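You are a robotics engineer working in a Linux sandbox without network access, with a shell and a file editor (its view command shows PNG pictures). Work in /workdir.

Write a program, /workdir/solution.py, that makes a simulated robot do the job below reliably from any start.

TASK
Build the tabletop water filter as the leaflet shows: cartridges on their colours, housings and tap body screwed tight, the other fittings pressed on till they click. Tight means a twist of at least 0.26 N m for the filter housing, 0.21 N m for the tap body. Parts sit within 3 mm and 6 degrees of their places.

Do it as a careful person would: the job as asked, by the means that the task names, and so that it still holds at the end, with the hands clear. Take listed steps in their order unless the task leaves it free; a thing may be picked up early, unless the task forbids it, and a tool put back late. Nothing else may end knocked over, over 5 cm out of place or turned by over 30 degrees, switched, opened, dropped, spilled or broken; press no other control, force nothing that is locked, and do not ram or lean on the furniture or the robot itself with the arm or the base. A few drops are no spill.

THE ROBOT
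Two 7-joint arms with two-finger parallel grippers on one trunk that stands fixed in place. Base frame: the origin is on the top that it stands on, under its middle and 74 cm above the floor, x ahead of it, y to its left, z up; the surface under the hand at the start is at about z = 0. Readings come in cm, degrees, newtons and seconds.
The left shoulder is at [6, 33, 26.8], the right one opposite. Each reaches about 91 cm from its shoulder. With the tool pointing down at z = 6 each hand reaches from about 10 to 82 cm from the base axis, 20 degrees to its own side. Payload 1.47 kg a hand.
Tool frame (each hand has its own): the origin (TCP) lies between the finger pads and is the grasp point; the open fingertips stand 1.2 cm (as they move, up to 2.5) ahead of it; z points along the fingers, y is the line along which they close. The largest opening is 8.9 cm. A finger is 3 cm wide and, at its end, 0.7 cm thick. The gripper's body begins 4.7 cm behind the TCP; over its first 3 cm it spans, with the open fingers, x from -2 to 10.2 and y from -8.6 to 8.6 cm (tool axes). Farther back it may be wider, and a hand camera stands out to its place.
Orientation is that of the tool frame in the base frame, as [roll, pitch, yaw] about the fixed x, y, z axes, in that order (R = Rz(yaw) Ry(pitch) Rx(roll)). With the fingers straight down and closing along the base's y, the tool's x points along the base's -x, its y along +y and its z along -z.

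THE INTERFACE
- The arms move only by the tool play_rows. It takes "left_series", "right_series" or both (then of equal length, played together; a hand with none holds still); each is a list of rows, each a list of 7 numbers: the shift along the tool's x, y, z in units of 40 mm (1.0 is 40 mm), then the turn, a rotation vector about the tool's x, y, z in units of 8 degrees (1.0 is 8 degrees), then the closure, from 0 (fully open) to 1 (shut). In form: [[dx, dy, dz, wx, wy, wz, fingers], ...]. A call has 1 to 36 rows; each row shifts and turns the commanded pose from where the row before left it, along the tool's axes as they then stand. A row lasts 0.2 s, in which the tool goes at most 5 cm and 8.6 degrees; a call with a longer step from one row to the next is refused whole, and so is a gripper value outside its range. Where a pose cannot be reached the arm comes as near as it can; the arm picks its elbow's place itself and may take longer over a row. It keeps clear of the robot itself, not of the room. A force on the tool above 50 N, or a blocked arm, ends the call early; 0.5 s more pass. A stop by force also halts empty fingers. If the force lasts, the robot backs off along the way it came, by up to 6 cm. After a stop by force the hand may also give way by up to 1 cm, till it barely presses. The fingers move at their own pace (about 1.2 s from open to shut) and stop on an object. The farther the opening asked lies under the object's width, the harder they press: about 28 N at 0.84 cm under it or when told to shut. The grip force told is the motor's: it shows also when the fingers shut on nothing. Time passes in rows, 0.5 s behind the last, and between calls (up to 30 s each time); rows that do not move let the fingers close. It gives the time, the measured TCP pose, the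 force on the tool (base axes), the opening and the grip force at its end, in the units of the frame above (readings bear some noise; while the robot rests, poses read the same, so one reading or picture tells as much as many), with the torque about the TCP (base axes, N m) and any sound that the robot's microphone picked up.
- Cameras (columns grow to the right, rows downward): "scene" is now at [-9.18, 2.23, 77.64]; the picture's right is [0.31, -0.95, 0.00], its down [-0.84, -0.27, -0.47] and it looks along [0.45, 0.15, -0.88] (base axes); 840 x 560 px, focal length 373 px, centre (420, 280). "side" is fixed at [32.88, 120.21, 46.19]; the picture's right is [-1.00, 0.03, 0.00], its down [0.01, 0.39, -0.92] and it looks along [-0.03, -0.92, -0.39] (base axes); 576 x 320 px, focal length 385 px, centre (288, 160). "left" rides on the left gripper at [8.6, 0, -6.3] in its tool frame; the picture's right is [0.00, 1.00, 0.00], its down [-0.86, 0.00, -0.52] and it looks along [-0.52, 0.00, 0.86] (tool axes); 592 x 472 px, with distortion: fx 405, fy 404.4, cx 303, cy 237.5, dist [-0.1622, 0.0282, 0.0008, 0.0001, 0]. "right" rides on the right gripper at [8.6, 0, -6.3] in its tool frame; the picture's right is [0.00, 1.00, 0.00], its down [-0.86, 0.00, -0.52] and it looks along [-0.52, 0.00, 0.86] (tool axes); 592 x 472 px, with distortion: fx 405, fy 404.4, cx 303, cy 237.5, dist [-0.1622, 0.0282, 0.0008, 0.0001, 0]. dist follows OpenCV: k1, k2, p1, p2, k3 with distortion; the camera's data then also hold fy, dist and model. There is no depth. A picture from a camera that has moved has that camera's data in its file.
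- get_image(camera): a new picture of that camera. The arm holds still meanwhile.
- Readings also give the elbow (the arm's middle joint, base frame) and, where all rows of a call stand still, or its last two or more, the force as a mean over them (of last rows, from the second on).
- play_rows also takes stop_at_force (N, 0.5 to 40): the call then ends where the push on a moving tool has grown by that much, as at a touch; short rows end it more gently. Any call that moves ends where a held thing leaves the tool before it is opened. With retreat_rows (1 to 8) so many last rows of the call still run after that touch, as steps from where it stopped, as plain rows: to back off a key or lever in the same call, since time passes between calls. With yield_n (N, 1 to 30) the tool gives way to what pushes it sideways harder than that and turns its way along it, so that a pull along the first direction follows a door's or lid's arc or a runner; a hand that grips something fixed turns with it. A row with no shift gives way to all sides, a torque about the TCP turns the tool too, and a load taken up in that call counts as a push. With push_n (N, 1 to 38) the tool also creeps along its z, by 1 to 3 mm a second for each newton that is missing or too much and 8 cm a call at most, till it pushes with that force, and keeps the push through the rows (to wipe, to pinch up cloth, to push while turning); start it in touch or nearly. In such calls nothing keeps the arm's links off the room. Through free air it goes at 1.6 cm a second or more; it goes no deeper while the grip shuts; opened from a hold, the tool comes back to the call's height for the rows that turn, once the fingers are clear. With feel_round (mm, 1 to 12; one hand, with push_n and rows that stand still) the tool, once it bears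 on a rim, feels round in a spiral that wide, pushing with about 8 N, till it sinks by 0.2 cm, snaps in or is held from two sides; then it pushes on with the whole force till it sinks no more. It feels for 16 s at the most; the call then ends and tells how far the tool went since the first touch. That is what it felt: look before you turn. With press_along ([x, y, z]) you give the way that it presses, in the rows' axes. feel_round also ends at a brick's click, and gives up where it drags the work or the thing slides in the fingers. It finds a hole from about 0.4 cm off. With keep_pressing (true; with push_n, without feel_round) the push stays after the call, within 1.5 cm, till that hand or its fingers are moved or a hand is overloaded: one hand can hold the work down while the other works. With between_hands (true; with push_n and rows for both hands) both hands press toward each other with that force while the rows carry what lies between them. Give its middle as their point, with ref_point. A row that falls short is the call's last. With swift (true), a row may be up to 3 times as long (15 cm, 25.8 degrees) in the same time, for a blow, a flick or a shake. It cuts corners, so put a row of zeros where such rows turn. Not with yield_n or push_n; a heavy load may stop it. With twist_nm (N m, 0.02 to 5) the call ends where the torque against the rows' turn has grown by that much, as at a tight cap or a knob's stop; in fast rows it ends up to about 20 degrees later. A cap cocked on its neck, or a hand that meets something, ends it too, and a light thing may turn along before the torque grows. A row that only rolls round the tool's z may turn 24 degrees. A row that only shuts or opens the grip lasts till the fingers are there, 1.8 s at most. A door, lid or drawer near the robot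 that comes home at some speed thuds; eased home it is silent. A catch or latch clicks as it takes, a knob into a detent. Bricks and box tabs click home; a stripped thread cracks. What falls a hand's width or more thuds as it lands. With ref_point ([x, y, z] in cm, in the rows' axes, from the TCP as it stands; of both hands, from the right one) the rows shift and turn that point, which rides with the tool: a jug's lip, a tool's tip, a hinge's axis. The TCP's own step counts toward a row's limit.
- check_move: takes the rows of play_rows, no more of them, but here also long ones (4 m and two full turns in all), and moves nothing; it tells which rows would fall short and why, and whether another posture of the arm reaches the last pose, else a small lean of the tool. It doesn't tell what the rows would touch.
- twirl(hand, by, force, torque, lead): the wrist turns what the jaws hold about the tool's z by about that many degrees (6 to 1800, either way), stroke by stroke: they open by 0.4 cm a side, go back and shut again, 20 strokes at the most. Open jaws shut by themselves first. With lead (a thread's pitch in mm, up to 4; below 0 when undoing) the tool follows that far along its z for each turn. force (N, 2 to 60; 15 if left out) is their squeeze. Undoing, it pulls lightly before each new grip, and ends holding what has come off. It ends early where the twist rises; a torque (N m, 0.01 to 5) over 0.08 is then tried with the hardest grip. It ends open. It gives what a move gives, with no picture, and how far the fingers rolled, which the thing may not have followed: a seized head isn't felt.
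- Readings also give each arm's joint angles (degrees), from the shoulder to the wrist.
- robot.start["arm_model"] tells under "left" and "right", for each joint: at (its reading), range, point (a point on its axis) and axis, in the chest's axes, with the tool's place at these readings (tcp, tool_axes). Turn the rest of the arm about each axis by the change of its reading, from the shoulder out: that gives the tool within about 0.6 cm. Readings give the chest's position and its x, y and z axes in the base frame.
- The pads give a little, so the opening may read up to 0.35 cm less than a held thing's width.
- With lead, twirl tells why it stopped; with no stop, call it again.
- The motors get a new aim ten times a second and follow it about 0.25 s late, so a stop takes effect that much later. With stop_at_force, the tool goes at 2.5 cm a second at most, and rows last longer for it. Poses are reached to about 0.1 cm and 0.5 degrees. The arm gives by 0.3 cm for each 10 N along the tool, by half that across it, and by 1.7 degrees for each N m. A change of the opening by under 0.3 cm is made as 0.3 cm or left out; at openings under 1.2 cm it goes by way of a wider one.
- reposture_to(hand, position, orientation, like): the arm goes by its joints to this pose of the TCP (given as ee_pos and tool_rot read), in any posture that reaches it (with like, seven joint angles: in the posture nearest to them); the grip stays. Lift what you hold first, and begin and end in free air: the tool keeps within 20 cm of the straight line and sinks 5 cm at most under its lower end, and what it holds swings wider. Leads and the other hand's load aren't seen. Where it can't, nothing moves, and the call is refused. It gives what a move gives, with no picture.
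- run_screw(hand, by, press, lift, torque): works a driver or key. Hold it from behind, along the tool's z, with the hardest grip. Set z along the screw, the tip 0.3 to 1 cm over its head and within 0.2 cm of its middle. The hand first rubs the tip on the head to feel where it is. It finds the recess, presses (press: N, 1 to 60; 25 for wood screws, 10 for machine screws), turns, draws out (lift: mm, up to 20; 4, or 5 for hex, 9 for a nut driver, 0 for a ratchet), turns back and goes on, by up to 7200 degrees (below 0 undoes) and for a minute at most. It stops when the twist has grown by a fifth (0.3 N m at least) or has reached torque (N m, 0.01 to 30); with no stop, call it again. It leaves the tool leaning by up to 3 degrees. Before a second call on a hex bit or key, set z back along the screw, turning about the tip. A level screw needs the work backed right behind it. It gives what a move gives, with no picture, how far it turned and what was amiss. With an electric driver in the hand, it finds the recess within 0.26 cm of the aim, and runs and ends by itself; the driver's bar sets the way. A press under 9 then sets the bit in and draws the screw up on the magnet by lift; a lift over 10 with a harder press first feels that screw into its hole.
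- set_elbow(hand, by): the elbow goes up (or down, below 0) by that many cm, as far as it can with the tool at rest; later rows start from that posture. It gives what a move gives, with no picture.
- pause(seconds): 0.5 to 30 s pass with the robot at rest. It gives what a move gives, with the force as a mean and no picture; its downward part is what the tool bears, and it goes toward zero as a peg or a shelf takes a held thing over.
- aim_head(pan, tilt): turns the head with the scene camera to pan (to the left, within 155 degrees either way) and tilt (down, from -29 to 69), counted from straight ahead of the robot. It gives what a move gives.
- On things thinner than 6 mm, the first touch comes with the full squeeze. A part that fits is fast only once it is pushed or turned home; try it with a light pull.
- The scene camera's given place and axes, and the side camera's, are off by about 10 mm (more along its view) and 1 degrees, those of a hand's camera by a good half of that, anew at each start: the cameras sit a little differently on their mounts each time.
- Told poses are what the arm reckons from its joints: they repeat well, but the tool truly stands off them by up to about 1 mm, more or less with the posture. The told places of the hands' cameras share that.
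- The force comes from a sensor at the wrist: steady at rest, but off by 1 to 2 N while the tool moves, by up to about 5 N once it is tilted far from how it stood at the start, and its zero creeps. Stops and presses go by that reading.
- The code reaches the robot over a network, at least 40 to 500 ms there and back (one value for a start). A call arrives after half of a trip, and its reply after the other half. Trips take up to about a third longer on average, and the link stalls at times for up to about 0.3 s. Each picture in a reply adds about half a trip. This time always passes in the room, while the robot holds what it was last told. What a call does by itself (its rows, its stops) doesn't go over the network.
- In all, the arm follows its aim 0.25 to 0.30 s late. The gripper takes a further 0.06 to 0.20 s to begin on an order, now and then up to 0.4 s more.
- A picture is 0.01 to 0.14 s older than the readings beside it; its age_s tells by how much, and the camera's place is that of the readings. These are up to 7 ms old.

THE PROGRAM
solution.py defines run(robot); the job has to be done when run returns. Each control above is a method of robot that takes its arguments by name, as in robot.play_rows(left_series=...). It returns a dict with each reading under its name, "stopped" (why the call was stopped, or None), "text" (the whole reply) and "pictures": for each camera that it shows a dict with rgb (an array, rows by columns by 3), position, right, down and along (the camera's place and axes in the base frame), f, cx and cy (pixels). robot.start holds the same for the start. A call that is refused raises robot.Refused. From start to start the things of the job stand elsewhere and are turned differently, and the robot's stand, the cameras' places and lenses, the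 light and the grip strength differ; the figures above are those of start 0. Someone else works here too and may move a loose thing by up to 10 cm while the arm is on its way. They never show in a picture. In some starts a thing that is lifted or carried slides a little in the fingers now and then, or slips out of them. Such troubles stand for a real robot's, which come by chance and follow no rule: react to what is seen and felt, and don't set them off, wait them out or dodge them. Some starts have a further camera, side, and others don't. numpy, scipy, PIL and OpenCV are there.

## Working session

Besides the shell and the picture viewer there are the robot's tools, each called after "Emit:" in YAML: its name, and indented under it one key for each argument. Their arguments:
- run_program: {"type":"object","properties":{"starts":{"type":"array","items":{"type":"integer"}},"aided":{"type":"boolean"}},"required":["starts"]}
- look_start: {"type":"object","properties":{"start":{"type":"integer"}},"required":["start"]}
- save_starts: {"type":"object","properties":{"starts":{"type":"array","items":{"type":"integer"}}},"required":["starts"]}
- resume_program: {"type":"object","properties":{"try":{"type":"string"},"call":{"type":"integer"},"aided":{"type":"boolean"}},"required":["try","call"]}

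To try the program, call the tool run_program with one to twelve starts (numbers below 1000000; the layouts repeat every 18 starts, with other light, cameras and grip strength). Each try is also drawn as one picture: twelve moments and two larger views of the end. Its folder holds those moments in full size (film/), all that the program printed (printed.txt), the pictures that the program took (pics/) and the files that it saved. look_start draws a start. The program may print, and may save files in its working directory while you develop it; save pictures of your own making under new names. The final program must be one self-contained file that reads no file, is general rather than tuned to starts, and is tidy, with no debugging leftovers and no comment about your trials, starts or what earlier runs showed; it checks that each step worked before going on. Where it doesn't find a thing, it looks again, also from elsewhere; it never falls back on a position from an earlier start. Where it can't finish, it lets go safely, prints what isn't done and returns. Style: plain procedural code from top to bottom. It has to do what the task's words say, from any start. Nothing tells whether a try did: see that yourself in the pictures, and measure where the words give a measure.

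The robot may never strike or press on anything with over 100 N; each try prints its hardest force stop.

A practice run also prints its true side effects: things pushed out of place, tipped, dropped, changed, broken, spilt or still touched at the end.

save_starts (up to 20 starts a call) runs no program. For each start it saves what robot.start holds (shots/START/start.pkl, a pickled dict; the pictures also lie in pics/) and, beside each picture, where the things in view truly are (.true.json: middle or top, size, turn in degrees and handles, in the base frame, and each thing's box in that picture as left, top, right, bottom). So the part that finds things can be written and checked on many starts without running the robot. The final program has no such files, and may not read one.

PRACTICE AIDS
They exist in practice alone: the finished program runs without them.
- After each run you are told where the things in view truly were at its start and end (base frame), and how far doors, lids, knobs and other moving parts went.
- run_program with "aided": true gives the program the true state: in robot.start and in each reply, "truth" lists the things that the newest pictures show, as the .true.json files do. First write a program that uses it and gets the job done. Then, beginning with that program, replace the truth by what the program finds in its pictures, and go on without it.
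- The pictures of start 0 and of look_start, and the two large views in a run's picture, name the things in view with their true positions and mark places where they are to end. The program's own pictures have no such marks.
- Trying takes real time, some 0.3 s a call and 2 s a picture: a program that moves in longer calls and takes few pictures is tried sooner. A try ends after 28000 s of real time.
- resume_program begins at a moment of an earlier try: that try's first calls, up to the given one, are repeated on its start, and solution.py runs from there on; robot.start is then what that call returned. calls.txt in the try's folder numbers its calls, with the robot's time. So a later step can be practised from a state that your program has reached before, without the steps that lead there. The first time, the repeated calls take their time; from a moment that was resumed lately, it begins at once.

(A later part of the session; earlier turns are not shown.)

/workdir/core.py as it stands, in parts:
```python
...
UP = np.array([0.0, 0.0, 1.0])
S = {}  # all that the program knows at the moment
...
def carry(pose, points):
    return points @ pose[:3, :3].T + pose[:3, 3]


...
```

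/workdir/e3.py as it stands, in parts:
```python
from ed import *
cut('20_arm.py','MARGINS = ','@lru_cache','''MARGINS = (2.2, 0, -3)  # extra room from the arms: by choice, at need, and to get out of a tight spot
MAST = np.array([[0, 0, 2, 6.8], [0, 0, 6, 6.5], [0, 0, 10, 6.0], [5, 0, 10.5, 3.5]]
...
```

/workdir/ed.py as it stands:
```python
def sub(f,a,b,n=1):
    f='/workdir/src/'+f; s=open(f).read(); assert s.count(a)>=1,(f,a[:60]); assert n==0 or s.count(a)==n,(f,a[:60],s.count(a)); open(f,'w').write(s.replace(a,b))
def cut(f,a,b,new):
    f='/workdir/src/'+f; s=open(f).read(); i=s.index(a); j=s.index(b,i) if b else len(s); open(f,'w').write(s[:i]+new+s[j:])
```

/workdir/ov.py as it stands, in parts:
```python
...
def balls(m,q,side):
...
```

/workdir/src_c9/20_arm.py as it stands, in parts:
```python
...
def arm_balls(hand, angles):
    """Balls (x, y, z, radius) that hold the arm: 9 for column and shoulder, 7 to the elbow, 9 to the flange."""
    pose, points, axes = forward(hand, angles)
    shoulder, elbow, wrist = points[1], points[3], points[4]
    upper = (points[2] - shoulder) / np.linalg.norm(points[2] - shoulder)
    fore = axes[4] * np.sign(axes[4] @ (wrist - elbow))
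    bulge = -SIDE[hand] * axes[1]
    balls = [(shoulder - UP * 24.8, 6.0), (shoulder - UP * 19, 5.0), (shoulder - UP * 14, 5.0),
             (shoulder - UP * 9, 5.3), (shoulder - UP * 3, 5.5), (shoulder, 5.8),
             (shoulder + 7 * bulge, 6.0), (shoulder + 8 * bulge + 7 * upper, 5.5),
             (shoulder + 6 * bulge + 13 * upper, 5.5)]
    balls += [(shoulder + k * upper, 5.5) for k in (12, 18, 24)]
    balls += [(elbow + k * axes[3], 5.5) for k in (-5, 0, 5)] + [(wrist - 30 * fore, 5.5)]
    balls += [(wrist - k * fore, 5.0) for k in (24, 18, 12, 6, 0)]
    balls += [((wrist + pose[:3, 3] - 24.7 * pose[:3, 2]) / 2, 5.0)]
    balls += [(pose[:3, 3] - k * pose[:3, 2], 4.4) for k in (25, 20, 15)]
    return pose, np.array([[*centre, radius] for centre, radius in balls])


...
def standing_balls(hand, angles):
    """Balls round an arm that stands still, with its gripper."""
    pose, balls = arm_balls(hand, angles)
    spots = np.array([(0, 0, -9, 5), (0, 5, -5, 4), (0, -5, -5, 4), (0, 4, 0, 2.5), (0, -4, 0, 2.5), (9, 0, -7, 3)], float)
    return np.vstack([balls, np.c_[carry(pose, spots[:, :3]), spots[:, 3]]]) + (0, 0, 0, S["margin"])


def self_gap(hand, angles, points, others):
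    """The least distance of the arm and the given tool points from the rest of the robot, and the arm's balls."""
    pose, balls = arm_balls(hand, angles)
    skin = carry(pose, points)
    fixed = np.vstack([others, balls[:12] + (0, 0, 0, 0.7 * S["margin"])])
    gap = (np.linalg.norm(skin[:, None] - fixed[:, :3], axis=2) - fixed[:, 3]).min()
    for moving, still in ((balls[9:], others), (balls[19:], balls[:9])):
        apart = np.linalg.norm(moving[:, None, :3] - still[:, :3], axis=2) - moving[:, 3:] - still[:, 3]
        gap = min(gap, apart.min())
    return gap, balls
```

```bash
cd /workdir && cat src/75_survey.py src/80_handle.py
```

```text
# ---------------------------------------------------------------- taking stock

COUNTS = {kind: 3 if kind in ("ring", "housing") else 1 for kind in LOOKS if kind != "base"}
FAIR = 0.36  # the least quality of a fit that counts as having found a thing


def lookout(hand, around, distance=40, height=40, tilt=18):
    return from_polar(hand, [SIDE[hand] * around, distance, height, 0, 0, 0]) @ turn((0, 1, 0), tilt)


def spout_on_peg(views):
    """The quality and pose of the spout where it stands on its tray."""
    tray = next(thing for thing in S["things"] if thing["kind"] == "peg tray")
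    pose, quality, _ = settle("spout", tray["pose"] @ shift(*PEGS[0], 0.5), views, [], (12, 8, 4, 2), 0.01)
    return 1.2 * quality, pose


def find_missing(views, fallen):
    """Looks in the views for the things whose places are not known; returns the kinds that are still missing."""
    for kind, count in COUNTS.items():
        lacking = count - sum(thing["kind"] == kind for thing in S["things"])
        if lacking:
            finds = [spout_on_peg(views)] if kind == "spout" else []
            for table in (LOOKS, FALLEN)[:1 + fallen] if fallen or kind != "spout" else ():
                finds += search(kind, table[kind], views, S["things"], lacking, fallen) if kind in table else []
            note("finds", kind, [(quality, middle(SHAPES[kind], pose), pose[2, 2]) for quality, pose in finds]) if fallen else None
            S["things"] += [{"kind": kind, "pose": at_rest(kind, pose)}
                            for quality, pose in best_apart(SHAPES[kind], finds)[:lacking] if quality > FAIR]
    return [kind for kind, count in COUNTS.items() if sum(thing["kind"] == kind for thing in S["things"]) < count]


def survey():
    """Looks over the table, calibrates both hand cameras on the base, and finds the things."""
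    x = GROUND[..., 0].astype(np.float32)
    S["table"] = (x > -10) & (x < 75)
    S["furniture"] = cv2.resize(np.where(x > 74, 200, np.clip((x - 45) * 1.45, 0, 29)), MAP_SHAPE[::-1])
    S["room"] = map_room([])
    for hand, around in (("right", 110), ("left", -55), ("left", 0), ("left", 55), ("left", 110),
                         ("right", -55), ("right", 0), ("right", 55)):
        travel(hand, lookout(hand, around))
        look(hand)
    finds = search("base", LOOKS["base"], S["views"], [])
    if not finds:
        raise Trouble("the filter's base was not found")
    base = finds[0][1]
    for hand in ("right", "left"):
        for yaw in (-110, 0, 110):
            travel(hand, pointing_down((*base[:2, 3], 21), bearing(base[:3, 3] - S[hand]["points"][1]) + yaw))
            look(hand)
        base, quality = calibrate(hand, [view for view in S["views"] if view["hand"] == hand], base)
        travel(hand, lookout(hand, 50, 50, 40, 8))
        look(hand)
        park(hand)
    for view in S["views"]:
        view.pop("shares", None)
    S["base"] = {"kind": "base", "pose": base}
    S["things"] = [S["base"]]
    learn_room(S["views"], base)
    find_missing(S["views"], False)


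def look_from(places):
    """Takes a picture from each (hand, pose) that can be reached."""
    views = []
    for hand, pose in places:
        park(OTHER[hand])
        S[hand]["grip"] = FULL_OPEN
        if free_way(hand, pose, MARGINS[:1]):
            travel(hand, pose)
            views.append(look(hand))
    return views


def over(hand, point, yaw):
    """A place from which the hand's camera looks down on a point; yaw counts from the arm's own direction."""
    place = polar(hand, pointing_down(point + 4 * heading(bearing(point - S[hand]["points"][1]) + yaw), 0))
    return hand, from_polar(hand, [place[0], np.clip(place[1], 30, 62), 25, 0, 0, yaw])


def seek(kind, hand=None, point=None):
    """Looks for a missing thing: round the point where it was last, then all over the table from two heights."""
    S["searches"] += 1
    S["room"], views = map_room(S["things"]), []
    rounds = [[(who, lookout(who, around, distance, height, tilt)) for who in HANDS for around in arounds]
              for arounds, distance, height, tilt in (((-40, 0, 40, 80), 48, 30, 10), ((-70, -20, 20, 60, 120), 32, 28, 0))]
    if hand:
        rounds = [[over(hand, point, yaw) for yaw in (-50, 50)],
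                  [over(hand, point + 10 * heading(yaw), yaw - 120) for yaw in (0, 120, 240)]] + rounds
    for places in rounds:
        views += look_from(places)
        if kind not in find_missing(views, True):
            return

# ---------------------------------------------------------------- taking a thing

def set_grip(hand, width):
    S[hand]["grip"] = width
    command("play_rows", **{hand + "_series": rows_through(np.eye(4), [np.eye(4)], width)})


def rise(hand, height):
    play(hand, line(tool(hand), raised(tool(hand), height)))


def lower(hand, aim, newtons, slow=1.0):
    """Goes over the aim and down to it, slowly on the last stretch, till a touch; returns how far it stays above it."""
    height = max(tool(hand)[2, 3] - aim[2, 3], 0)
    over, near = raised(aim, height), raised(aim, min(slow, height))
    play(hand, line(tool(hand), over) + line(over, near, 0.5) + line(near, aim, 0.2), stop_at_force=newtons)
    return tool(hand)[2, 3] - aim[2, 3]


def holds_it(way):
    return max(way["width"] - (0.75 if way["width"] < 1 else 0.45), 0.1) < opening(way["hand"]) < way["width"] + 0.35


def take(thing, way):
    """Looks at a thing from just above it, and grips it."""
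    hand, kind, grasp, others = way["hand"], thing["kind"], way["grasp"], others_than(thing)
    park(OTHER[hand])
    S["busy"], S[hand]["grip"] = hand, way["width"] + 2 * way["gap"]
    travel(hand, hover_pose(kind, thing["pose"], way))
    if abs(opening(hand) - S[hand]["grip"]) > 0.35:
        set_grip(hand, S[hand]["grip"])
    view = look(hand)
    quality, pose = best_variant(kind, thing["pose"], [view], others, (20, 10, 5, 3), 0.3, 4)
    pose = settle(kind, at_rest(kind, pose), [view], others, (3, 2), 0.03, 0.3)[0]
    note("see", kind, quality, inverse(thing["pose"]) @ pose, view=view, pose=pose)
    if quality < FAIR - 0.05 * S["searches"]:
        raise Lost("the %s is not where it was" % kind)
    change, thing["pose"] = inverse(thing["pose"]) @ pose, pose
    S["room"] = map_room(others)
    blocked = all(crowding(raised(pose @ grasp, ease), way["width"], way["gap"] - ease, S["room"], own_map(kind, pose)) is None
                  for ease in (0, 0.15))
    if blocked or np.linalg.norm(change[:3, 3]) > 2 or np.linalg.norm(turn_vector(change)) > 15:
        raise Moved("the %s lies differently" % kind)
    beyond = 0.25 if kind == "ring" else 0
    short = lower(hand, raised(pose @ grasp, -beyond), 6, 0.6) - beyond
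    note("down", kind, short, inverse(pose @ grasp) @ tool(hand), S["reading"]["stopped"])
    if short > (0.15 if kind in DROPPED else 0.4):
        raise Trouble("the fingers met something beside the %s" % kind)
    held = inverse(grasp) @ inverse(pose) @ raised(pose, -short)
    set_grip(hand, 0)
    note("grip", kind, opening(hand), S["reading"][hand + "_gripper_force"])
    if not holds_it(way):
        raise Trouble("the fingers did not get the %s" % kind)
    hold(hand, kind, held)


def hold(hand, kind, held):
    """Keeps the pose of a thing in the tool's frame."""
    S[hand]["held"], S[hand]["load"] = held, carry(held, SHAPES[kind]["points"][::3])


def find_in_hand(view, kind, way):
    """Finds how the thing sits in the fingers; returns whether it has slid."""
    hand, form, sights = way["hand"], SHAPES[kind], [(view, open_part(view))]
    pads, pose = tool(hand) @ shift(0, 0, fingertip(way["width"]) - 1), tool(hand) @ S[hand]["held"]
    firm, loose = [0.12, 0.05, 0.05, 0.4, 0.6, 2], [0.3, 0.05, 0.3, 0.7, 4, 3]
    if kind == "ring":
        firm, loose = [0.25, 0.25, 0.08, 3, 3, 3], [0.3, 0.25, 0.3, 4, 4, 3]
    best, quality, _ = refine(sights, form, pose, pads, firm, (12, 7, 4, 2, 2))
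    downs = [-UP, pads[:3, 2]][:1 + (lean(pads) > 20)]
    slid = [refine(sights, form, shift(*down * far) @ pads @ turn((0, 1, 0), angle) @ inverse(pads) @ pose, pads, loose, (12, 5))
            for down in downs for far in (0, 0.5, 1, 1.5) for angle in (0, -8, 8, -16, 16)]
    other, other_quality, _ = refine(sights, form, max(slid, key=lambda fit: fit[1])[0], pads, loose, (4, 2, 2))
    note("held", kind, quality, inverse(pads) @ best @ inverse(pose) @ pads, "|", other_quality, inverse(pads) @ other @ inverse(pose) @ pads, view=view, pose=other if other_quality > 1.15 * quality + 0.02 else best)
    if other_quality > 1.15 * quality + 0.02:
        best = other
    hold(hand, kind, inverse(tool(hand)) @ best)
    change = inverse(pose) @ best
    return np.linalg.norm(change[:3, 3]) > 0.5 or np.linalg.norm(turn_vector(change)) > 5


def find_base(view, way):
    """Fits the base anew, and moves the way's goal and all that is mounted with it."""
    base, form = S["base"]["pose"], SHAPES["base"]
    sights = [(view, open_part(view, hiders(view, "base", base, S["things"])))]
    pose, quality, _ = refine(sights, form, base, shift(*way["goal"][:3, 3]), [0.3, 0.3, 0.1, 0.05, 0.05, 1], (10, 5, 3, 2))
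    if quality < 0.4:
        wide = refine(sights, form, base, shift(*way["goal"][:3, 3]), [2, 2, 0.1, 0.05, 0.05, 6], (50, 30, 16, 8, 4, 2))
        pose, quality = wide[:2] if wide[1] > 1.3 * quality else (pose, quality)
    goal = pose @ inverse(base) @ way["goal"]
    note("base", "base", quality, inverse(way["goal"]) @ goal, view=view if quality < 0.45 else None, pose=pose)
    way["goal"], S["base"]["pose"] = goal, pose
    for thing in S["things"]:
        if thing.get("mounted"):
            thing["pose"] = pose @ inverse(base) @ thing["pose"]


# ---------------------------------------------------------------- putting it down

PRESSED = ("mineral cartridge", "flow knob", "gauge", "orange elbow", "red elbow", "spout")
FLIMSY = ("ring", "tap washer", "drip well", "drip grid")  # a push would tip these in the fingers
TRIALS = ((0, 0), (-0.17, 0), (0.17, 0), (-0.08, 0.15), (0.08, -0.15), (0.08, 0.15), (-0.08, -0.15), (-0.34, 0), (0.34, 0))
GIVE = np.array([[0.025, 0, 0.016], [0, 0.011, 0], [0.016, 0, 0.05]])  # of the tool in cm per N: outward, across, up


def aim_of(kind, way):
    """The tool's pose for letting the thing go."""
    way["grasp"] = inverse(S[way["hand"]]["held"])
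    return release_pose(kind, way["goal"], way) @ way["grasp"]


def bring(thing, way, height):
    """Carries the thing to that height over its goal, and there sees where exactly both are."""
    hand, kind = way["hand"], thing["kind"]
    for _ in range(3):
        travel(hand, raised(aim_of(kind, way), height))
        if not sight(thing, way):
            return
        if crowding(aim_of(kind, way), way["width"], 0.2, S["room"], EMPTY["near"]) is None:
            raise Trouble("the %s has slid in the fingers" % kind)


def sight(thing, way):
    """Takes a picture of the held thing over its goal; returns whether it has slid."""
    hand = way["hand"]
    if opening(hand) < way["width"] / 8:
        raise Lost("the %s has slipped out" % thing["kind"])
    view = look(hand)
    slid = find_in_hand(view, thing["kind"], way)
    thing["pose"] = tool(hand) @ S[hand]["held"]
    if way["final"]:
        find_base(view, way)
    return slid


def let_go(thing, way):
    hand = way["hand"]
    thing["pose"] = at_rest(thing["kind"], tool(hand) @ S[hand]["held"])
    S[hand]["load"] = None
    set_grip(hand, max(opening(hand), way["width"]) + 0.6)
    rise(hand, 7)


def set_down(thing, way):
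    """Leaves the thing at a free spot."""
    bring(thing, way, 2.5)
    short = lower(way["hand"], raised(aim_of(thing["kind"], way), -0.4), 4) - 0.4
    note("set", thing["kind"], short)
    if short > 0.5:
        raise Trouble("the spot for the %s is not free" % thing["kind"])
    let_go(thing, way)


def clicked():
    return "snap" in S["heard"] or "click" in S["heard"]


def push(hand, forces, floor=-np.inf):
    """Pushes straight down with one force after the other, till a click or the floor is reached; then lets up."""
    start, sent = tool(hand), np.zeros(3)
    outward = turn(UP, bearing(start[:3, 3] - S[hand]["points"][1]))[:3, :3]
    for newtons in forces:
        lacking = felt(hand)[:3] - newtons * UP
        if clicked() or tool(hand)[2, 3] < floor:
            break
        if lacking[2] < -1.5:
            step = outward @ GIVE @ outward.T @ lacking
            play(hand, [shift(*step) @ tool(hand)] * 2)
            sent += step
            note("push", newtons, felt(hand)[:3], (tool(hand) - start)[:3, 3], S["heard"])
    play(hand, [shift(*((tool(hand) - start)[:3, 3] - sent)) @ tool(hand)])


def insert(thing, way):
    """Brings the thing onto its seat, as far as it goes with a light push; where it catches, tries round about."""
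    hand, kind = way["hand"], thing["kind"]
    entry, beyond = ENTRY[kind], 0 if kind in DROPPED else 0.3
    limit = entry + 0.35 if kind in SCREWED else np.clip(entry - 0.5, 0.3, 0.75)
    bring(thing, way, hover_height(kind, way))
    tare(hand)
    if kind == "housing" and (lower(hand, raised(aim_of(kind, way), entry + 2), 5, 0) > 0.5 or sight(thing, way)):
        raise Trouble("the housing does not go over its cartridge")
    aim = aim_of(kind, way)
    for offset in TRIALS:
        offset = turn(UP, bearing(aim[:3, 0]))[:3, :3] @ (*offset, -beyond)
        short = lower(hand, shift(*offset) @ aim, 3.5, entry + beyond + 0.3) - beyond
        note("touch", kind, short, turn(UP, -bearing(aim[:3, 0]))[:2, :2] @ (tool(hand)[:2, 3] - aim[:2, 3]), felt(hand), S["heard"])
        if short > entry + 0.6:
            break
        for forces in ((6,), (11,) * 4) if kind not in FLIMSY else ((2.5,),):
            if short > limit and not clicked():
                push(hand, forces, aim[2, 3] + limit - 0.1)
                short = lower(hand, raised(tool(hand), aim[2, 3] - beyond - tool(hand)[2, 3]), 3.5, 3) - beyond
                note("felt", kind, short, turn(UP, -bearing(aim[:3, 0]))[:2, :2] @ (tool(hand)[:2, 3] - aim[:2, 3]), S["heard"])
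        if short < limit or clicked():
            return
        rise(hand, entry + 0.4 - short)
    raise Trouble("the %s does not go onto its seat" % kind)


def about(point, degrees):
    """The pose that turns about the upright through a point."""
    return placed(*point, degrees) @ shift(*-point)


def free_turn(hand, pose, width, sense):
    """How far the upright tool can turn from the pose, to the left (1) or to the right (-1), up to 280 degrees."""
    angles, others = joints(hand), rest_of_robot(hand)
    angles[6] += roll_sense(hand) * turn_vector(inverse(tool(hand)) @ pose)[2]
    for angle in range(10, 281, 10):
        angles[6] -= roll_sense(hand) * sense * 10
        if (abs(angles[6]) > ROLL_LIMIT - 8 or not is_clear(hand, angles, hand_points(width), others, S["room"])
                or crowding(pose @ turn(UP, -sense * angle), width, 0.3, S["room"], EMPTY["near"]) is None):
            return angle - 10
    return 280


def roll_rows(degrees, pace, width):
    """Rows that roll the tool about its own axis."""
    count = int(abs(degrees) / pace) + 1
    return rows_through(np.eye(4), [turn(UP, degrees * (k + 1) / count) for k in range(count)], width)


def tighten(hand, axis, twist):
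    """Turns on in small steps; returns whether the thing then bears the twist with some to spare."""
    for _ in range(10):
        if felt(hand)[5] > 1.2 * twist:
            return True
        play(hand, [about(axis, -2) @ tool(hand)] * 2)
        note("twist", felt(hand)[5], bearing(tool(hand)[:3, 0]), S["heard"])
    return felt(hand)[5] > twist


def screw(thing, way):
    """Screws the thing on, stroke by stroke, till it is tight."""
    hand, kind, width, axis = way["hand"], thing["kind"], way["width"], way["goal"][:3, 3]
    height, turned, series = axis[2] + way["tips"] + fingertip(width) + 0.1, 0, hand + "_series"
    guard = {"push_n": 5, "twist_nm": 1.3 * SCREWED[kind]}
    while turned < 2200:
        start = tool(hand)
        span = max(free_turn(hand, pointing_down((*axis[:2], height), bearing(start[:3, 0])), width, -1), 20)
        if turned and turned + span < 750:
            stopped = command("play_rows", **{series: roll_rows(span, 23.9, 0)}, **guard)["stopped"]
        else:
            stopped = play(hand, [about(axis, -angle) @ start for angle in np.linspace(0, span, int(span / 8.4) + 2)[1:]], **guard)
        turned += (bearing(start[:3, 0]) - bearing(tool(hand)[:3, 0]) + 20) % 360 - 20
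        note("stroke", kind, span, turned, (tool(hand) - start)[:3, 3], felt(hand), stopped and stopped[:20])
        if (stopped or felt(hand)[5] > SCREWED[kind]) and tighten(hand, axis, SCREWED[kind]):
            return
        set_grip(hand, width + 0.7)
        upright_tool = pointing_down((*axis[:2], height), bearing(tool(hand)[:3, 0]))
        rows = rows_through(tool(hand), line(tool(hand), upright_tool), width + 0.7)
        rows += roll_rows(-free_turn(hand, upright_tool, width, 1), 23.9, width + 0.7) + roll_rows(0, 1, width + 0.7)
        S[hand]["grip"] = 0
        command("play_rows", **{series: rows + roll_rows(0, 1, 0)})
    raise Trouble("the %s does not come tight" % kind)


def bear_on(thing, way, point, forces):
    """Presses on a point of a thing in its place with the shut fingertips."""
    hand, kind, S["deadline"] = way["hand"], thing["kind"], np.inf
    holds = touches(hand, spins(kind)[:1] if kind in ROUND else ALL_ROUND)
    for touch in islice(ways_to_take(kind, shift(*point), holds, S["room"], [], EMPTY["near"]), 1):
        aim, S[hand]["grip"] = shift(*point) @ touch["grasp"], 0
        travel(hand, raised(aim, 2.5))
        set_grip(hand, 0)
        tare(hand)
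        short = lower(hand, raised(aim, -0.4), 4, 1.8) - 0.4
        note("bear", kind, short, lean(aim))
        push(hand, forces, point[2] - 1.5)
        rise(hand, 7)


def seen_on_seat(view, kind, goal, others):
    """The pose in which a picture shows a thing that was left on its seat: home, too high, or caught on one side."""
    form, height = SHAPES[kind], ENTRY[kind] or 1.25
    socket = [(SHAPES["socket"], goal)] if kind == "ring" else []
    sights = [(view, open_part(view, hiders(view, kind, goal, others) + socket))]
    guesses = [goal, raised(goal, 0.6)] + [
        goal @ shift(*(0.15 * heading(side) + height / 2 * UP)) @ turn(heading(side - 90), 10.5 * height)
        for side in range(0, 360, 45) if kind in FLIMSY]
    fits = [refine(sights, form, guess, guess, [0.15, 0.15, 0.3, 2, 2, 8], (10, 6, 4, 2, 2)) for guess in guesses]
    return max(fits, key=lambda fit: fit[1] * (1.1 if fit is fits[0] else 1))[:2]


def in_place(thing, way):
    """Whether a picture shows the thing in its place; keeps where it is seen."""
    kind, view = thing["kind"], look(way["hand"])
    thing["pose"] = way["goal"]
    find_base(view, way)
    thing["pose"], quality = seen_on_seat(view, kind, way["goal"], others_than(thing))
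    off = inverse(way["goal"]) @ thing["pose"]
    note("after", kind, quality, off, "true", true_rel(_TN.get(kind, kind), way["goal"]), view=view, pose=thing["pose"])
    return quality > 0.2 and np.linalg.norm(off[:3, 3]) < 0.35 and np.linalg.norm(turn_vector(off)[:2]) < 3.8


def tamp(thing, way, newtons):
    """Presses down the side on which a ring has caught on its socket."""
    high_side = heading(bearing(-thing["pose"][:3, 2]))
    bear_on(thing, way, way["goal"][:3, 3] + 2.75 * high_side + 1.5 * UP, (newtons,))


def fit(thing, way):
    """Puts the held thing in its place, and makes sure that it is there."""
    hand, kind, S["heard"] = way["hand"], thing["kind"], ""
    insert(thing, way)
    if kind in PRESSED:
        push(hand, (11, 17, 17, 22, 22, 26, 26))
    if kind in SCREWED:
        screw(thing, way)
    let_go(thing, way)
    if kind in PRESSED and kind != "spout" and not clicked():
        bear_on(thing, way, way["goal"][:3, 3] + SHAPES[kind]["points"][:, 2].max() * UP, (12, 22, 30, 36))
    seated = in_place(thing, way)
    for newtons in (10, 16, 22):
        if kind == "ring" and not seated:
            tamp(thing, way, newtons)
            seated = in_place(thing, way)
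    if not (clicked() if kind in PRESSED else seated):
        raise Trouble("the %s does not sit right" % kind)
    thing.update(pose=way["goal"], mounted=True)
```

```bash
cd /workdir && cat src/90_job.py; echo ------; cat x/full.py; echo ------; cat dev.py; echo -----; cat build.py; cat cl.sh
```

```text
# ---------------------------------------------------------------- the job

def on_deck(at, height=0.0):
    return shift(*at, DECK + height)


STEPS = ([("ring", on_deck(at)) for at in SOCKETS.values()]
         + [(colour + " cartridge", on_deck(at)) for colour, at in SOCKETS.items()]
         + [("housing", on_deck(at, 0.45)) for at in SOCKETS.values()]
         + [("tap washer", on_deck(STUD)), ("drip well", on_deck(WELL_FRAME)), ("mineral cartridge", on_deck(STUBS["pink"])),
            ("drip grid", on_deck(WELL_FRAME, 0.35)), ("tap body", on_deck(STUD, 0.6)),
            ("flow knob", on_deck(STUBS["blue"])), ("orange elbow", on_deck(STUBS["orange"])),
            ("red elbow", on_deck(STUBS["red"])), ("gauge", on_deck(STUBS["grey"])), ("spout", on_deck(STUD, 5.6))])


def choose(kind, goal, banned):
    """A loose thing of the kind, and the way for its next move."""
    if not any(thing["kind"] == kind and not thing.get("mounted") for thing in S["things"]):
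        seek(kind)
    loose = [thing for thing in S["things"] if thing["kind"] == kind and not thing.get("mounted")]
    trouble = Trouble("it was not found")
    astray = [thing for thing in loose if np.linalg.norm((thing["pose"] - goal)[:2, 3]) < 4]
    for thing in astray or sorted(loose, key=lambda thing: not upright(thing["pose"])):
        try:
            return thing, plan(thing, goal, banned)
        except Trouble as error:
            trouble = error
    raise trouble


def free_hand(thing, way):
    """Leaves the hand empty and clear, with what it held standing at a free spot."""
    hand, kind = way["hand"], thing["kind"]
    if S[hand]["load"] is None:
        if opening(hand) < way["width"] + 0.4:
            set_grip(hand, way["width"] + 2 * way["gap"])
        return rise(hand, np.clip(lacking_height(tool(hand), tool_points(hand), map_room(S["things"]), 0), 0, 12))
    rise(hand, 11 if kind == "housing" and way["final"] else 4)
    way["grasp"], rest = inverse(S[hand]["held"]), way["goal"]
    rest = shift(*-middle(SHAPES[kind], rest)[:2], -lowest(kind, rest)) @ rest
    for S["margin"] in MARGINS[:2]:
        for aside in list(islice(ways_aside(kind, rest, way, hand, tool(hand)[:3, 3] * (1, 1, 0), S["room"]), 0, 20, 2)):
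            with suppress(Trouble):
                return set_down(thing, aside)
    raise Trouble("there is no free spot for it")


def move(thing, way, banned):
    """Makes one move of a thing. If that fails, the hand is freed and the hold is not tried again."""
    grip = way["hand"], thing["pose"] @ way["grasp"]
    try:
        take(thing, way)
        if way["final"]:
            fit(thing, way)
        else:
            set_down(thing, way)
    except Trouble as trouble:
        note("TROUBLE", trouble, said())
        banned.append(grip)
        free_hand(thing, way)


def mount(kind, place):
    """Puts a thing of the kind in its place on the base, by way of free spots where it has to be gripped anew."""
    banned, S["searches"] = [], 0
    for _ in range(12):
        thing, way = choose(kind, S["base"]["pose"] @ place, banned)
        hand, S["room"] = way["hand"], map_room(S["things"])
        note("PLAN", kind, hand, way["final"], lean(thing["pose"] @ way["grasp"]), lean(way["goal"] @ way["grasp"]), way["width"], way["gap"], thing["pose"][:3, 3])
        try:
            move(thing, way, banned)
        except Moved as trouble:
            note("MOVED", trouble)
            continue
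        except Lost as trouble:
            note("LOST", trouble, said())
            last = thing["pose"] if S[hand]["load"] is None else tool(hand) @ S[hand]["held"]
            S["things"], S[hand]["load"] = others_than(thing), None
            seek(kind, hand, middle(SHAPES[kind], last))
        if thing.get("mounted"):
            return
    raise Trouble("it did not go on in many tries")


def run(robot):
    S.clear()
    S.update(robot=robot, reading=robot.start, views=[], fine={}, heard="", busy=None)
    learn_arms(robot.start)
    steps = list(STEPS)
    try:
        survey()
        while steps:
            mount(*steps[0])
            steps.pop(0)
    except Trouble as trouble:
        print("Stopped (%s). Not done: %s." % (trouble, ", ".join(kind for kind, _ in steps)))
    S["room"] = map_room(S["things"])
    for hand in HANDS:
        park(hand)
------
def _start(robot):
    robot=_Rec(robot); S.clear(); S.update(robot=robot,reading=robot.start,views=[],fine={},heard='',searches=0,busy=None)
    return robot
def _steps(which):
    for k in which:
        kind,loc=STEPS[k]; S['step']=k; S['cap']=S['reading']['t']+330; save_state()
        try: mount(kind,loc)
        except Exception as e:
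            note('ERROR',kind,repr(e),_tb.format_exc()[-400:] if not isinstance(e,Trouble) else '',said()); print('ERR',kind,repr(e)[:60])
            if any(S[h]['load'] is not None for h in HANDS): return
    S['cap']=1e9; S['room']=map_room(S['things'])
    for h in HANDS: park(h)
def run(robot):
    t0=_tm.time(); robot=_start(robot); learn_arms(robot.start)
    survey(); note('things',[t['kind'][:5] for t in S['things']])
    _steps(WHICH.get(_ST,range(len(STEPS))))
    print(round(S['reading']['t']),round(_tm.time()-t0),round(_tm.process_time()))
WHICH={}
------

# ---- development recorder
import pickle as _pk, time as _tm, os as _os, traceback as _tb
_ST=int(_os.getcwd().split('start')[-1].split('_')[0]) if 'start' in _os.getcwd() else -1
class _Rec:
    def __init__(s, robot):
        s._r=robot; s.start=robot.start; s.Refused=robot.Refused; s.n=0; s.f=open('log.pkl','wb'); _pk.dump(('start',{},robot.start,0),s.f); s.t=_tm.process_time(); s.truth=None
    def __getattr__(s, name):
        def f(**kw):
            cpu=_tm.process_time()-s.t
            if S['reading']['t']>S.get('cap',1e9): S['cap']=1e9; raise TimeoutError('cap')
            try: r=getattr(s._r,name)(**kw)
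            except s.Refused as e:
                _pk.dump((name,kw,str(e),cpu),s.f); s.f.flush(); s.n+=1; s.t=_tm.process_time(); raise
            r['wall']=_tm.time(); _pk.dump((name,kw,r,cpu),s.f); s.f.flush(); s.n+=1; s.t=_tm.process_time()
            if name=='get_image': s.truth=r.get('truth')
            return r
        return f
def _fmt(a):
    if isinstance(a,np.ndarray) and a.shape==(4,4): a=np.r_[a[:3,3],turn_vector(a)]
    if isinstance(a,(np.ndarray,list,tuple)): return '['+' '.join(_fmt(x) for x in a)+']'
    if isinstance(a,(float,np.floating)): return ('%.2f'%a).replace('-0.00','0').replace('0.00','0') if abs(a)<10 else '%.1f'%a
    return str(a)
def note(*a,view=None,pose=None):
    n=getattr(S['robot'],'n',0)
    open('notes.txt','a').write('%d %.0f '%(n,S['reading']['t'])+' '.join(_fmt(x) for x in a)+'\n')
    if view is not None:
        q=project(view,before(view,pose),outline(view,SHAPES[a[1]],before(view,pose),400)[0]); im=view['image'][...,::-1].copy()
        for p in q: cv2.circle(im,tuple(np.round(p*8).astype(int)),3,(0,255,0),-1,cv2.LINE_AA,3)
        _os.makedirs('o',exist_ok=True); cv2.imwrite('o/%04d_%s.jpg'%(n,a[0]),cv2.rotate(im,cv2.ROTATE_180),[1,88])
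def save_state():
    _pk.dump({k:v for k,v in S.items() if k not in('robot','views','room','reading')},open('state%04d.pkl'%S['robot'].n,'wb'))
def said():
    t=S['reading']['text']; return ' / '.join(l for l in t.split('\n') if not l.startswith(('left_','right_','chest','head','t:')))[:400]
def true_rel(name,goal):
    T=[t for t in S['robot'].truth or [] if t['name']==name]
    if not T: return None
    t=min(T,key=lambda t:np.linalg.norm(np.array(t['centre'][:2])-goal[:2,3])); return np.r_[np.array(t['centre'][:2])-goal[:2,3],t['foot_top_z'][0]-TOP,t['tilt'],t['yaw']]
_TN={'housing':'filter housing','ring':'sealing ring','gauge':'pressure gauge'}
-----
import sys,glob
src=''.join(open(f).read().rstrip('\n')+'\n\n' for f in sorted(glob.glob('/workdir/src/*.py'))).rstrip('\n')+'\n'
open('/workdir/core.py','w').write(src)
if len(sys.argv)>1: src+=open('/workdir/dev.py').read()+'\n'+open(sys.argv[1]).read()
if len(sys.argv)>1 or '--final' in sys.argv or True: open('/workdir/solution.py','w').write(src)
cl () 
{ 
    sed -E 's/ \| (left|right) joints allow[^/]*//; s/the force on the tool changed by as much as was asked.*/FORCE/; s/ (left|right) joints allow[^/]*//' $1 | cut -c1-${2:-200}
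}
```

```bash
cd /workdir && cat > e4.py <<'EOF'
from ed import *
sub('20_arm.py','''    balls = [(shoulder - UP * 24.8, 6.0), (shoulder - UP * 19, 5.0), (shoulder - UP * 14, 5.0),
             (shoulder - UP * 9, 5.3), (shoulder - UP * 3, 5.5), (shoulder, 5.8),
''','''    balls = [(shoulder - UP * 20.8, 7.5), (shoulder - (1.5, 0, 20.3), 7.3), (shoulder - UP * 14.5, 6.7),
             (shoulder - UP * 9.5, 6.7), (shoulder - UP * 4.5, 6.9), (shoulder, 5.8),
''')
sub('20_arm.py','''    return np.vstack([balls, np.c_[carry(pose, spots[:, :3]), spots[:, 3]]]) + (0, 0, 0, S["margin"])
''','''    moving = np.vstack([balls[5:], np.c_[carry(pose, spots[:, :3]), spots[:, 3]]])
    return np.vstack([balls[:5], moving + (0, 0, 0, S["margin"])])
''')
sub('20_arm.py','''    fixed = np.vstack([others, balls[:12] + (0, 0, 0, 0.7 * S["margin"])])''','''    fixed = np.vstack([others, balls[:5], balls[5:12] + (0, 0, 0, 0.7 * S["margin"])])''')
sub('20_arm.py','''9 for column and shoulder, 7 to the elbow''','''5 for the column, 4 for the shoulder, 7 to the elbow''')
EOF
python3 e4.py && python3 build.py && cat t39.py && python3 t39.py | tail -40; cat t10.py; nproc
```

```text
from dv import *
import re
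G=pickle.load(open('runs/012_start24/guard.pkl','rb')); L=lg.load(12,24); setup(L); S['margin']=2.2
out={}
for tag,hand,c,around,z,far,width,op,poses,J,J2,text in G:
    m=re.search(r'row (\d+)(?::| \()([^;]*); short by ([\d.]+) cm and ([\d.]+)',text)
    k=int(m.group(1)); r=far-(k-1)+float(m.group(3))
    T=shift(*(np.array([*c,z])+r*heading(around)-poses[0][:3,3]))@poses[0]
    q=carry(T,hand_points(width)[::3]); B=standing_balls('left',J2) if c[1]>10 else arm_balls('right',J)[1][:5] if c[1]<-10 else MAST
    g=(np.linalg.norm(q[:,None]-B[:,:3],axis=2)-B[:,3]).min()
    out.setdefault((tag[0],round(c[1]),z),[]).append(round(float(g),1))
for k,v in out.items(): print(k,v)
('own', -33, 2) [0.7, 0.4, 0.5, 0.7, 0.1, 0.1, 0.4, -0.2, 0.4, 0.1, -0.4, -0.6, 0.6, -0.4, 0.3, 0.3, -0.2, 0.4, 0.7, 0.6]
('own', -33, 6) [0.5, 0.2, 0.2, 0.0, -0.2, 0.1, 0.6, 0.3, 0.5, 0.1, -0.4, -0.2, 0.7, 0.3, 0.7, 0.2, 0.0, 0.0, 0.9, 1.0]
('own', -33, 11) [0.8, 0.4, 0.4, 0.1, -0.7, -0.5, 0.8, 0.7, 0.5, 0.5, -0.1, 0.4, 0.7, 0.6, 0.7, 0.4, 0.3, 0.4, 0.7, 0.9]
('own', -33, 17) [0.6, 0.6, 0.4, 0.0, 0.3, 0.3, 0.3, 0.4, 0.4, 0.4, 0.4, 0.0, 0.3, 0.1, 0.3, 0.0, 0.8, 0.3, 0.7, 0.7]
('other', 0, 2) [-1.9, -3.0, -2.1, -2.0, -2.8, -1.3]
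('other', 0, 7) [-1.2, -3.3, -2.4, -3.0, -2.3, -2.7]
('other', 0, 12) [-3.0, -2.8, -3.7, -3.8, -3.3, -3.2]
('other', 33, 2) [0.5, 0.5, 1.2, 1.1]
('other', 33, 7) [-0.2, 0.6, 1.0, 0.7]
('other', 33, 12) [-1.3, 0.2, -0.9, 0.3]
from dv import *
import sys
core.note=lambda *a,**k:None
def world(st):
    S.clear(); S.update(pickle.load(open('/workdir/w/w%d.pkl'%st,'rb')))
    if st==0 and not any(t['kind']=='black cartridge' for t in S['things']): S['things'].append({'kind':'black cartridge','pose':placed(35.4,73.8,0)})
    choose_park(115); S['deadline']=1e9; S['busy']=None; [S[h].setdefault('zero',np.zeros(6)) for h in HANDS]
    return None,None,S['base']['pose']
def job(b,line):
    t0=time.process_time()
    for kind,loc in STEPS:
        c=[t for t in S['things'] if t['kind']==kind and not t.get('done')]; t=c[0]; line+=' |'+kind[:3]; t1=time.process_time()
        for k in range(4):
            try: w=plan(t,b@loc,[])
            except Trouble as e: line+=' FAIL(%s)'%str(e)[8:14]; break
            T1,T2=t['pose']@w['grasp'],w['goal']@w['grasp']
            line+=' '+w['hand'][0]+('%.0f/%.0f'%(lean(T1),lean(T2)) if lean(T1)>2 or lean(T2)>2 else '')+('@%.0f'%bearing((inverse(b)@T2)[:3,0]) if w['final'] and kind.split()[-1] in('body','knob') else '')+('!' if w['gap']<.4 else '')
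            t['pose']=w['goal']; S['busy']=w['hand']
            if w['final']: break
        else: line+=' LOOP'
        t['done']=True; t['pose']=b@loc
        if time.process_time()-t1>5: line+='[%.0fs]'%(time.process_time()-t1)
    print(line,'%.0fs'%(time.process_time()-t0),flush=True)
if __name__=='__main__':
  for st in map(int,sys.argv[1:]):
    L,V,b=world(st); job(b,'%d'%st)
def why(hand,pose,width,room):
    angles=posture(hand,pose)
    if angles is None: return 'noIK %s'%polar(hand,pose).round()
    g,balls=self_gap(hand,angles,hand_points(width)[::3],parked_robot(hand))
    return '%s m%.0f gap%.1f head%.1f'%(angles.round(),joint_margin(hand,angles),g,headroom(room['widest'],balls[12:,:3]-balls[12:,3:]*UP))
2
```

```bash
cd /workdir && . ./cl.sh; for s in 23 25; do echo == $s; cl runs/011_start$s/notes.txt 150 | grep -E '^[0-9]' | grep -E 'stroke|twist|TROUBLE|touch (tap b|hous)' | head -44; done; cat t24.py
```

```text
== 23
110 218 TROUBLE the ring has slid in the fingers
178 350 touch housing 0.83 [-0.06 0.03] [-0.30 0 0.90 0.02 -0.01 0] 
179 354 stroke housing 150 150.2 [0.10 -0.10 -0.13] [-1.40 2.80 5.70 -0.02 -0.03 0.02] None
182 364 stroke housing 280 429.9 [-0.02 -0.02 -0.22] [-3.00 1.70 5.70 0.01 -0.03 0] None
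185 375 stroke housing 270 699.7 [-0.05 -0.08 -0.20] [-2.70 2.00 5.30 0.03 0.03 0.03] None
188 390 stroke housing 280 980.2 [-0.07 -0.05 -0.18] [-1.30 0.80 2.70 -0.02 0.04 -0.01] None
191 400 stroke housing 280 1086.6 [0.08 0 -0.11] [0.90 0 1.40 -0.27 0.24 -0.20] stopped in row 15 (l
192 401 twist 0.09 -16.4 
193 402 twist 0.42 -18.2 
207 428 touch housing 0.86 [-0.07 0.04] [-0.30 -0.10 0.70 0.05 -0.07 -0.01] 
208 432 stroke housing 150 149.9 [0.07 -0.09 -0.10] [-1.00 3.60 3.50 0.03 -0.02 0.03] None
211 443 stroke housing 280 429.9 [0.03 0.01 -0.21] [-0.60 1.10 3.20 0.03 0.01 0.04] None
214 452 stroke housing 280 710.2 [0.01 0 -0.18] [-1.40 1.10 4.30 0.26 -0.04 0.04] None
217 467 stroke housing 280 990.4 [-0.06 -0.04 -0.18] [1.70 0.40 5.10 0.17 -0.07 0.03] None
220 477 stroke housing 280 1086.8 [-0.03 -0.11 -0.09] [-1.20 2.10 2.40 -0.20 0.20 -0.39] stopped in row 14 (l
221 478 twist 0.44 -24.5 
247 530 touch housing 0.93 [-0.04 0.02] [0.70 -0.20 1.30 0.10 0.08 0] 
248 534 stroke housing 150 149.5 [0.12 -0.15 -0.10] [1.10 2.00 7.20 0.10 0.12 0.01] None
251 545 stroke housing 280 429.6 [-0.04 -0.02 -0.22] [1.10 2.10 5.30 0.02 0.05 0.01] None
254 556 stroke housing 280 710.1 [-0.03 -0.03 -0.26] [0.60 0.30 5.50 0.35 0.03 0.04] None
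257 570 stroke housing 280 990.0 [-0.11 -0.06 -0.21] [1.30 1.10 7.60 0.47 -0.21 0.05] None
260 581 stroke housing 280 1085.5 [-0.05 -0.04 -0.17] [-0.90 2.30 2.00 -0.07 -0.19 -0.12] stopped in row 14 (l
261 582 twist 0.23 -25.0 
262 583 twist 0.11 -26.6 
263 584 twist 0.38 -28.3 
373 802 TROUBLE the drip grid does not sit right
385 827 TROUBLE the fingers did not get the drip grid
431 900 TROUBLE the drip grid does not go onto its seat
476 998 touch tap body 0.75 [-0.02 0.02] [-0.20 0.50 1.30 0.01 0 0] 
477 999 stroke tap body 50 49.9 [-0.02 -0.05 -0.02] [-1.40 0.50 5.90 0.07 -0.01 0.03] None
480 1006 stroke tap body 90 140.0 [0.04 -0.18 -0.06] [-1.00 1.40 5.90 0.02 0 0.02] None
483 1012 stroke tap body 90 230.4 [0.06 -0.23 -0.06] [1.80 -3.20 4.80 -0.11 0.04 0.03] None
486 1019 stroke tap body 90 320.6 [0.01 -0.29 -0.04] [1.00 -4.80 5.60 -0.01 -0.15 0] None
489 1025 stroke tap body 90 410.7 [0.04 -0.36 -0.06] [5.50 -9.10 5.10 0.11 -0.19 0.04] None
492 1031 stroke tap body 90 500.5 [0.01 -0.39 -0.05] [7.20 -11.7 5.10 -0.23 -0.09 0.04] None
495 1037 stroke tap body 90 590.3 [-0.01 -0.32 -0.06] [7.80 -13.3 3.50 -0.14 -0.33 0.06] None
498 1043 stroke tap body 90 680.2 [-0.05 -0.40 -0.06] [5.60 -14.8 4.70 -0.09 -0.26 0.05] None
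501 1051 stroke tap body 90 770.6 [0.04 -0.64 -0.08] [-3.50 -5.40 7.00 -0.06 0.09 0.06] None
504 1059 stroke tap body 90 860.8 [0.06 -0.77 -0.10] [-12.9 4.80 6.80 -0.02 0.23 0.04] None
507 1067 stroke tap body 90 950.9 [0.29 -0.60 -0.08] [-17.3 6.80 6.20 0.14 0.34 0.04] None
510 1074 stroke tap body 90 1040.3 [0.53 -1.09 -0.05] [-10.2 11.6 7.30 0.31 0.39 0.02] None
513 1082 stroke tap body 90 1129.6 [0.01 0.13 -0.07] [-1.60 9.70 5.10 0.19 -0.02 0.01] None
516 1090 stroke tap body 90 1218.8 [-0.03 0.46 -0.05] [7.30 2.80 5.40 0 -0.11 0.05] None
519 1098 stroke tap body 90 1308.2 [-0.09 0.75 -0.05] [9.30 -3.30 5.90 0 -0.36 0.04] None
== 25
152 292 touch housing 0.90 [0.02 0.01] [-0.40 0.20 0.90 0.04 0.01 0.02] 
153 297 stroke housing 160 159.9 [0.08 0 -0.08] [-2.30 0.70 6.20 -0.02 0.05 0.04] None
156 307 stroke housing 270 430.0 [-0.03 -0.03 -0.18] [-2.60 1.70 6.00 0 0.06 0.05] None
159 318 stroke housing 270 700.1 [-0.02 -0.04 -0.20] [-1.40 0.80 3.70 0 0.02 0.05] None
162 332 stroke housing 280 980.5 [-0.01 -0.04 -0.22] [0.80 -1.20 0.80 -0.14 -0.08 -0.04] None
165 342 stroke housing 280 1086.3 [0.13 0 -0.13] [0.60 0.70 1.60 -0.09 0.02 -0.18] stopped in row 15 (l
166 343 twist 0.26 10.8 
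167 345 twist 0.29 9.00 
168 346 twist 0.51 7.20 
186 380 touch housing 0.94 [0.08 0.02] [0 0.50 1.00 -0.04 0.02 -0.01] 
187 384 stroke housing 150 149.8 [-0.07 -0.01 -0.09] [0.40 2.00 4.60 0.03 0.04 0.05] None
190 394 stroke housing 270 419.6 [-0.03 -0.08 -0.18] [0 0 5.70 0.08 0.11 0.04] None
193 405 stroke housing 280 699.6 [-0.11 -0.17 -0.21] [-0.70 -2.00 6.50 0.30 0.20 0.04] None
196 419 stroke housing 280 980.0 [-0.09 -0.16 -0.19] [1.70 -0.60 4.70 0.05 0.15 0.02] None
199 429 stroke housing 280 1086.9 [-0.08 0.02 -0.13] [-0.80 0.10 1.30 -0.08 0.07 -0.47] stopped in row 15 (l
200 430 twist 0.24 0.80 
201 431 twist 0.47 -1.10 
224 482 touch housing 0.86 [0 0.03] [-0.20 -0.30 1.20 -0.06 0.08 0] 
225 486 stroke housing 160 160.0 [0.07 -0.05 -0.12] [0.90 1.50 4.80 0.06 0.07 0.04] None
228 497 stroke housing 270 430.1 [0 -0.02 -0.18] [2.00 -2.10 4.60 0.33 0.04 0.04] None
231 507 stroke housing 280 709.8 [-0.10 -0.07 -0.21] [0.80 0.30 5.40 0.13 0.12 0.05] None
234 522 stroke housing 280 990.4 [-0.15 -0.11 -0.20] [0.70 -0.80 7.00 0.27 -0.21 -0.01] None
237 532 stroke housing 280 1087.3 [0.07 -0.21 -0.11] [-2.50 1.30 1.60 0.15 -0.14 -0.29] stopped in row 14 (l
238 533 twist 0.28 -9.30 
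239 534 twist 0.45 -11.2 
272 599 TROUBLE a move was refused: it found no way there; nothing moved 
354 774 touch tap body 0.68 [-0.04 0.01] [0.10 0.30 1.20 0.01 0.05 0] 
355 775 stroke tap body 30 30.0 [-0.01 0 -0.02] [-1.10 1.20 3.90 0 0 0.03] None
358 781 stroke tap body 70 100.0 [-0.01 0.03 -0.03] [-2.00 3.00 6.00 0.01 0.04 0.04] None
361 787 stroke tap body 70 169.9 [0.01 -0.05 -0.03] [-1.20 0.50 3.10 0.25 0.05 0.02] None
364 793 stroke tap body 70 240.0 [0 -0.08 -0.01] [-1.30 1.60 5.90 0.04 0.03 0.03] None
367 798 stroke tap body 70 309.7 [0 -0.07 -0.02] [-0.80 -0.60 5.30 0.04 0.06 0.03] None
370 804 stroke tap body 70 379.7 [0.01 -0.03 -0.04] [-0.40 -1.20 5.10 0.07 0.06 0.02] None
373 810 stroke tap body 70 449.9 [0.01 -0.01 -0.03] [-0.30 -1.10 5.40 0.01 0.02 0.03] None
376 816 stroke tap body 70 520.1 [0 -0.04 -0.03] [-1.00 -0.70 5.30 0.04 0.01 0.03] None
379 822 stroke tap body 70 590.2 [0.01 -0.01 -0.03] [-1.10 1.30 6.60 0.02 0.03 0.02] None
382 828 stroke tap body 70 660.1 [0 -0.03 -0.04] [-1.00 1.40 6.40 0.01 0.07 0.03] None
385 834 stroke tap body 70 730.1 [0.02 -0.05 -0.03] [-1.10 1.50 6.20 -0.01 0.04 0.04] None
388 841 stroke tap body 70 800.0 [0.01 -0.02 -0.04] [-1.70 2.30 6.10 0.02 0.03 0.03] None
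391 848 stroke tap body 70 869.8 [0.01 -0.01 -0.02] [-1.70 2.40 6.10 0.03 0.05 0.02] None
394 855 stroke tap body 70 939.9 [0.01 0 -0.04] [-3.40 1.70 7.10 -0.05 0.03 0.02] None
397 862 stroke tap body 70 1009.9 [0.03 -0.11 -0.04] [-5.00 2.10 6.40 0.02 0.02 0.03] None
400 870 stroke tap body 70 1079.8 [0.01 -0.04 -0.03] [-2.50 2.70 5.90 0.02 0.06 0.02] None
403 877 stroke tap body 70 1150.0 [0.02 -0.06 -0.05] [-1.90 2.20 5.80 -0.01 0.02 0.01] None
from dv import *
import sys
run,st,a,b=map(int,sys.argv[1:5]); L=lg.load(run,st)
for i in range(a,b+1):
    n,kw,r,cpu=L[i]
    if isinstance(r,str): print(i,n,'REFUSED',r[:200]); continue
    h=kw.get('hand') or kw.get('camera') or ('left' if 'left_series' in kw else 'right')
    if n=='get_image': print(i,n,h); continue
    rows=kw.get(h+'_series',[])
    print(i,n,h,'%.1f'%r['t'],len(rows),'rows',{k:v for k,v in kw.items() if not k.endswith('series') and k not in('hand','position','orientation','like')},r[h+'_ee_pos'],r[h+'_tool_rot'],'F',r[h+'_contact_force'],'op',r[h+'_opening'],r[h+'_gripper_force'],r.get('heard') or '',(r['stopped'] or '')[:70])
    if len(sys.argv)>5: print(np.array(rows)[:8])
```

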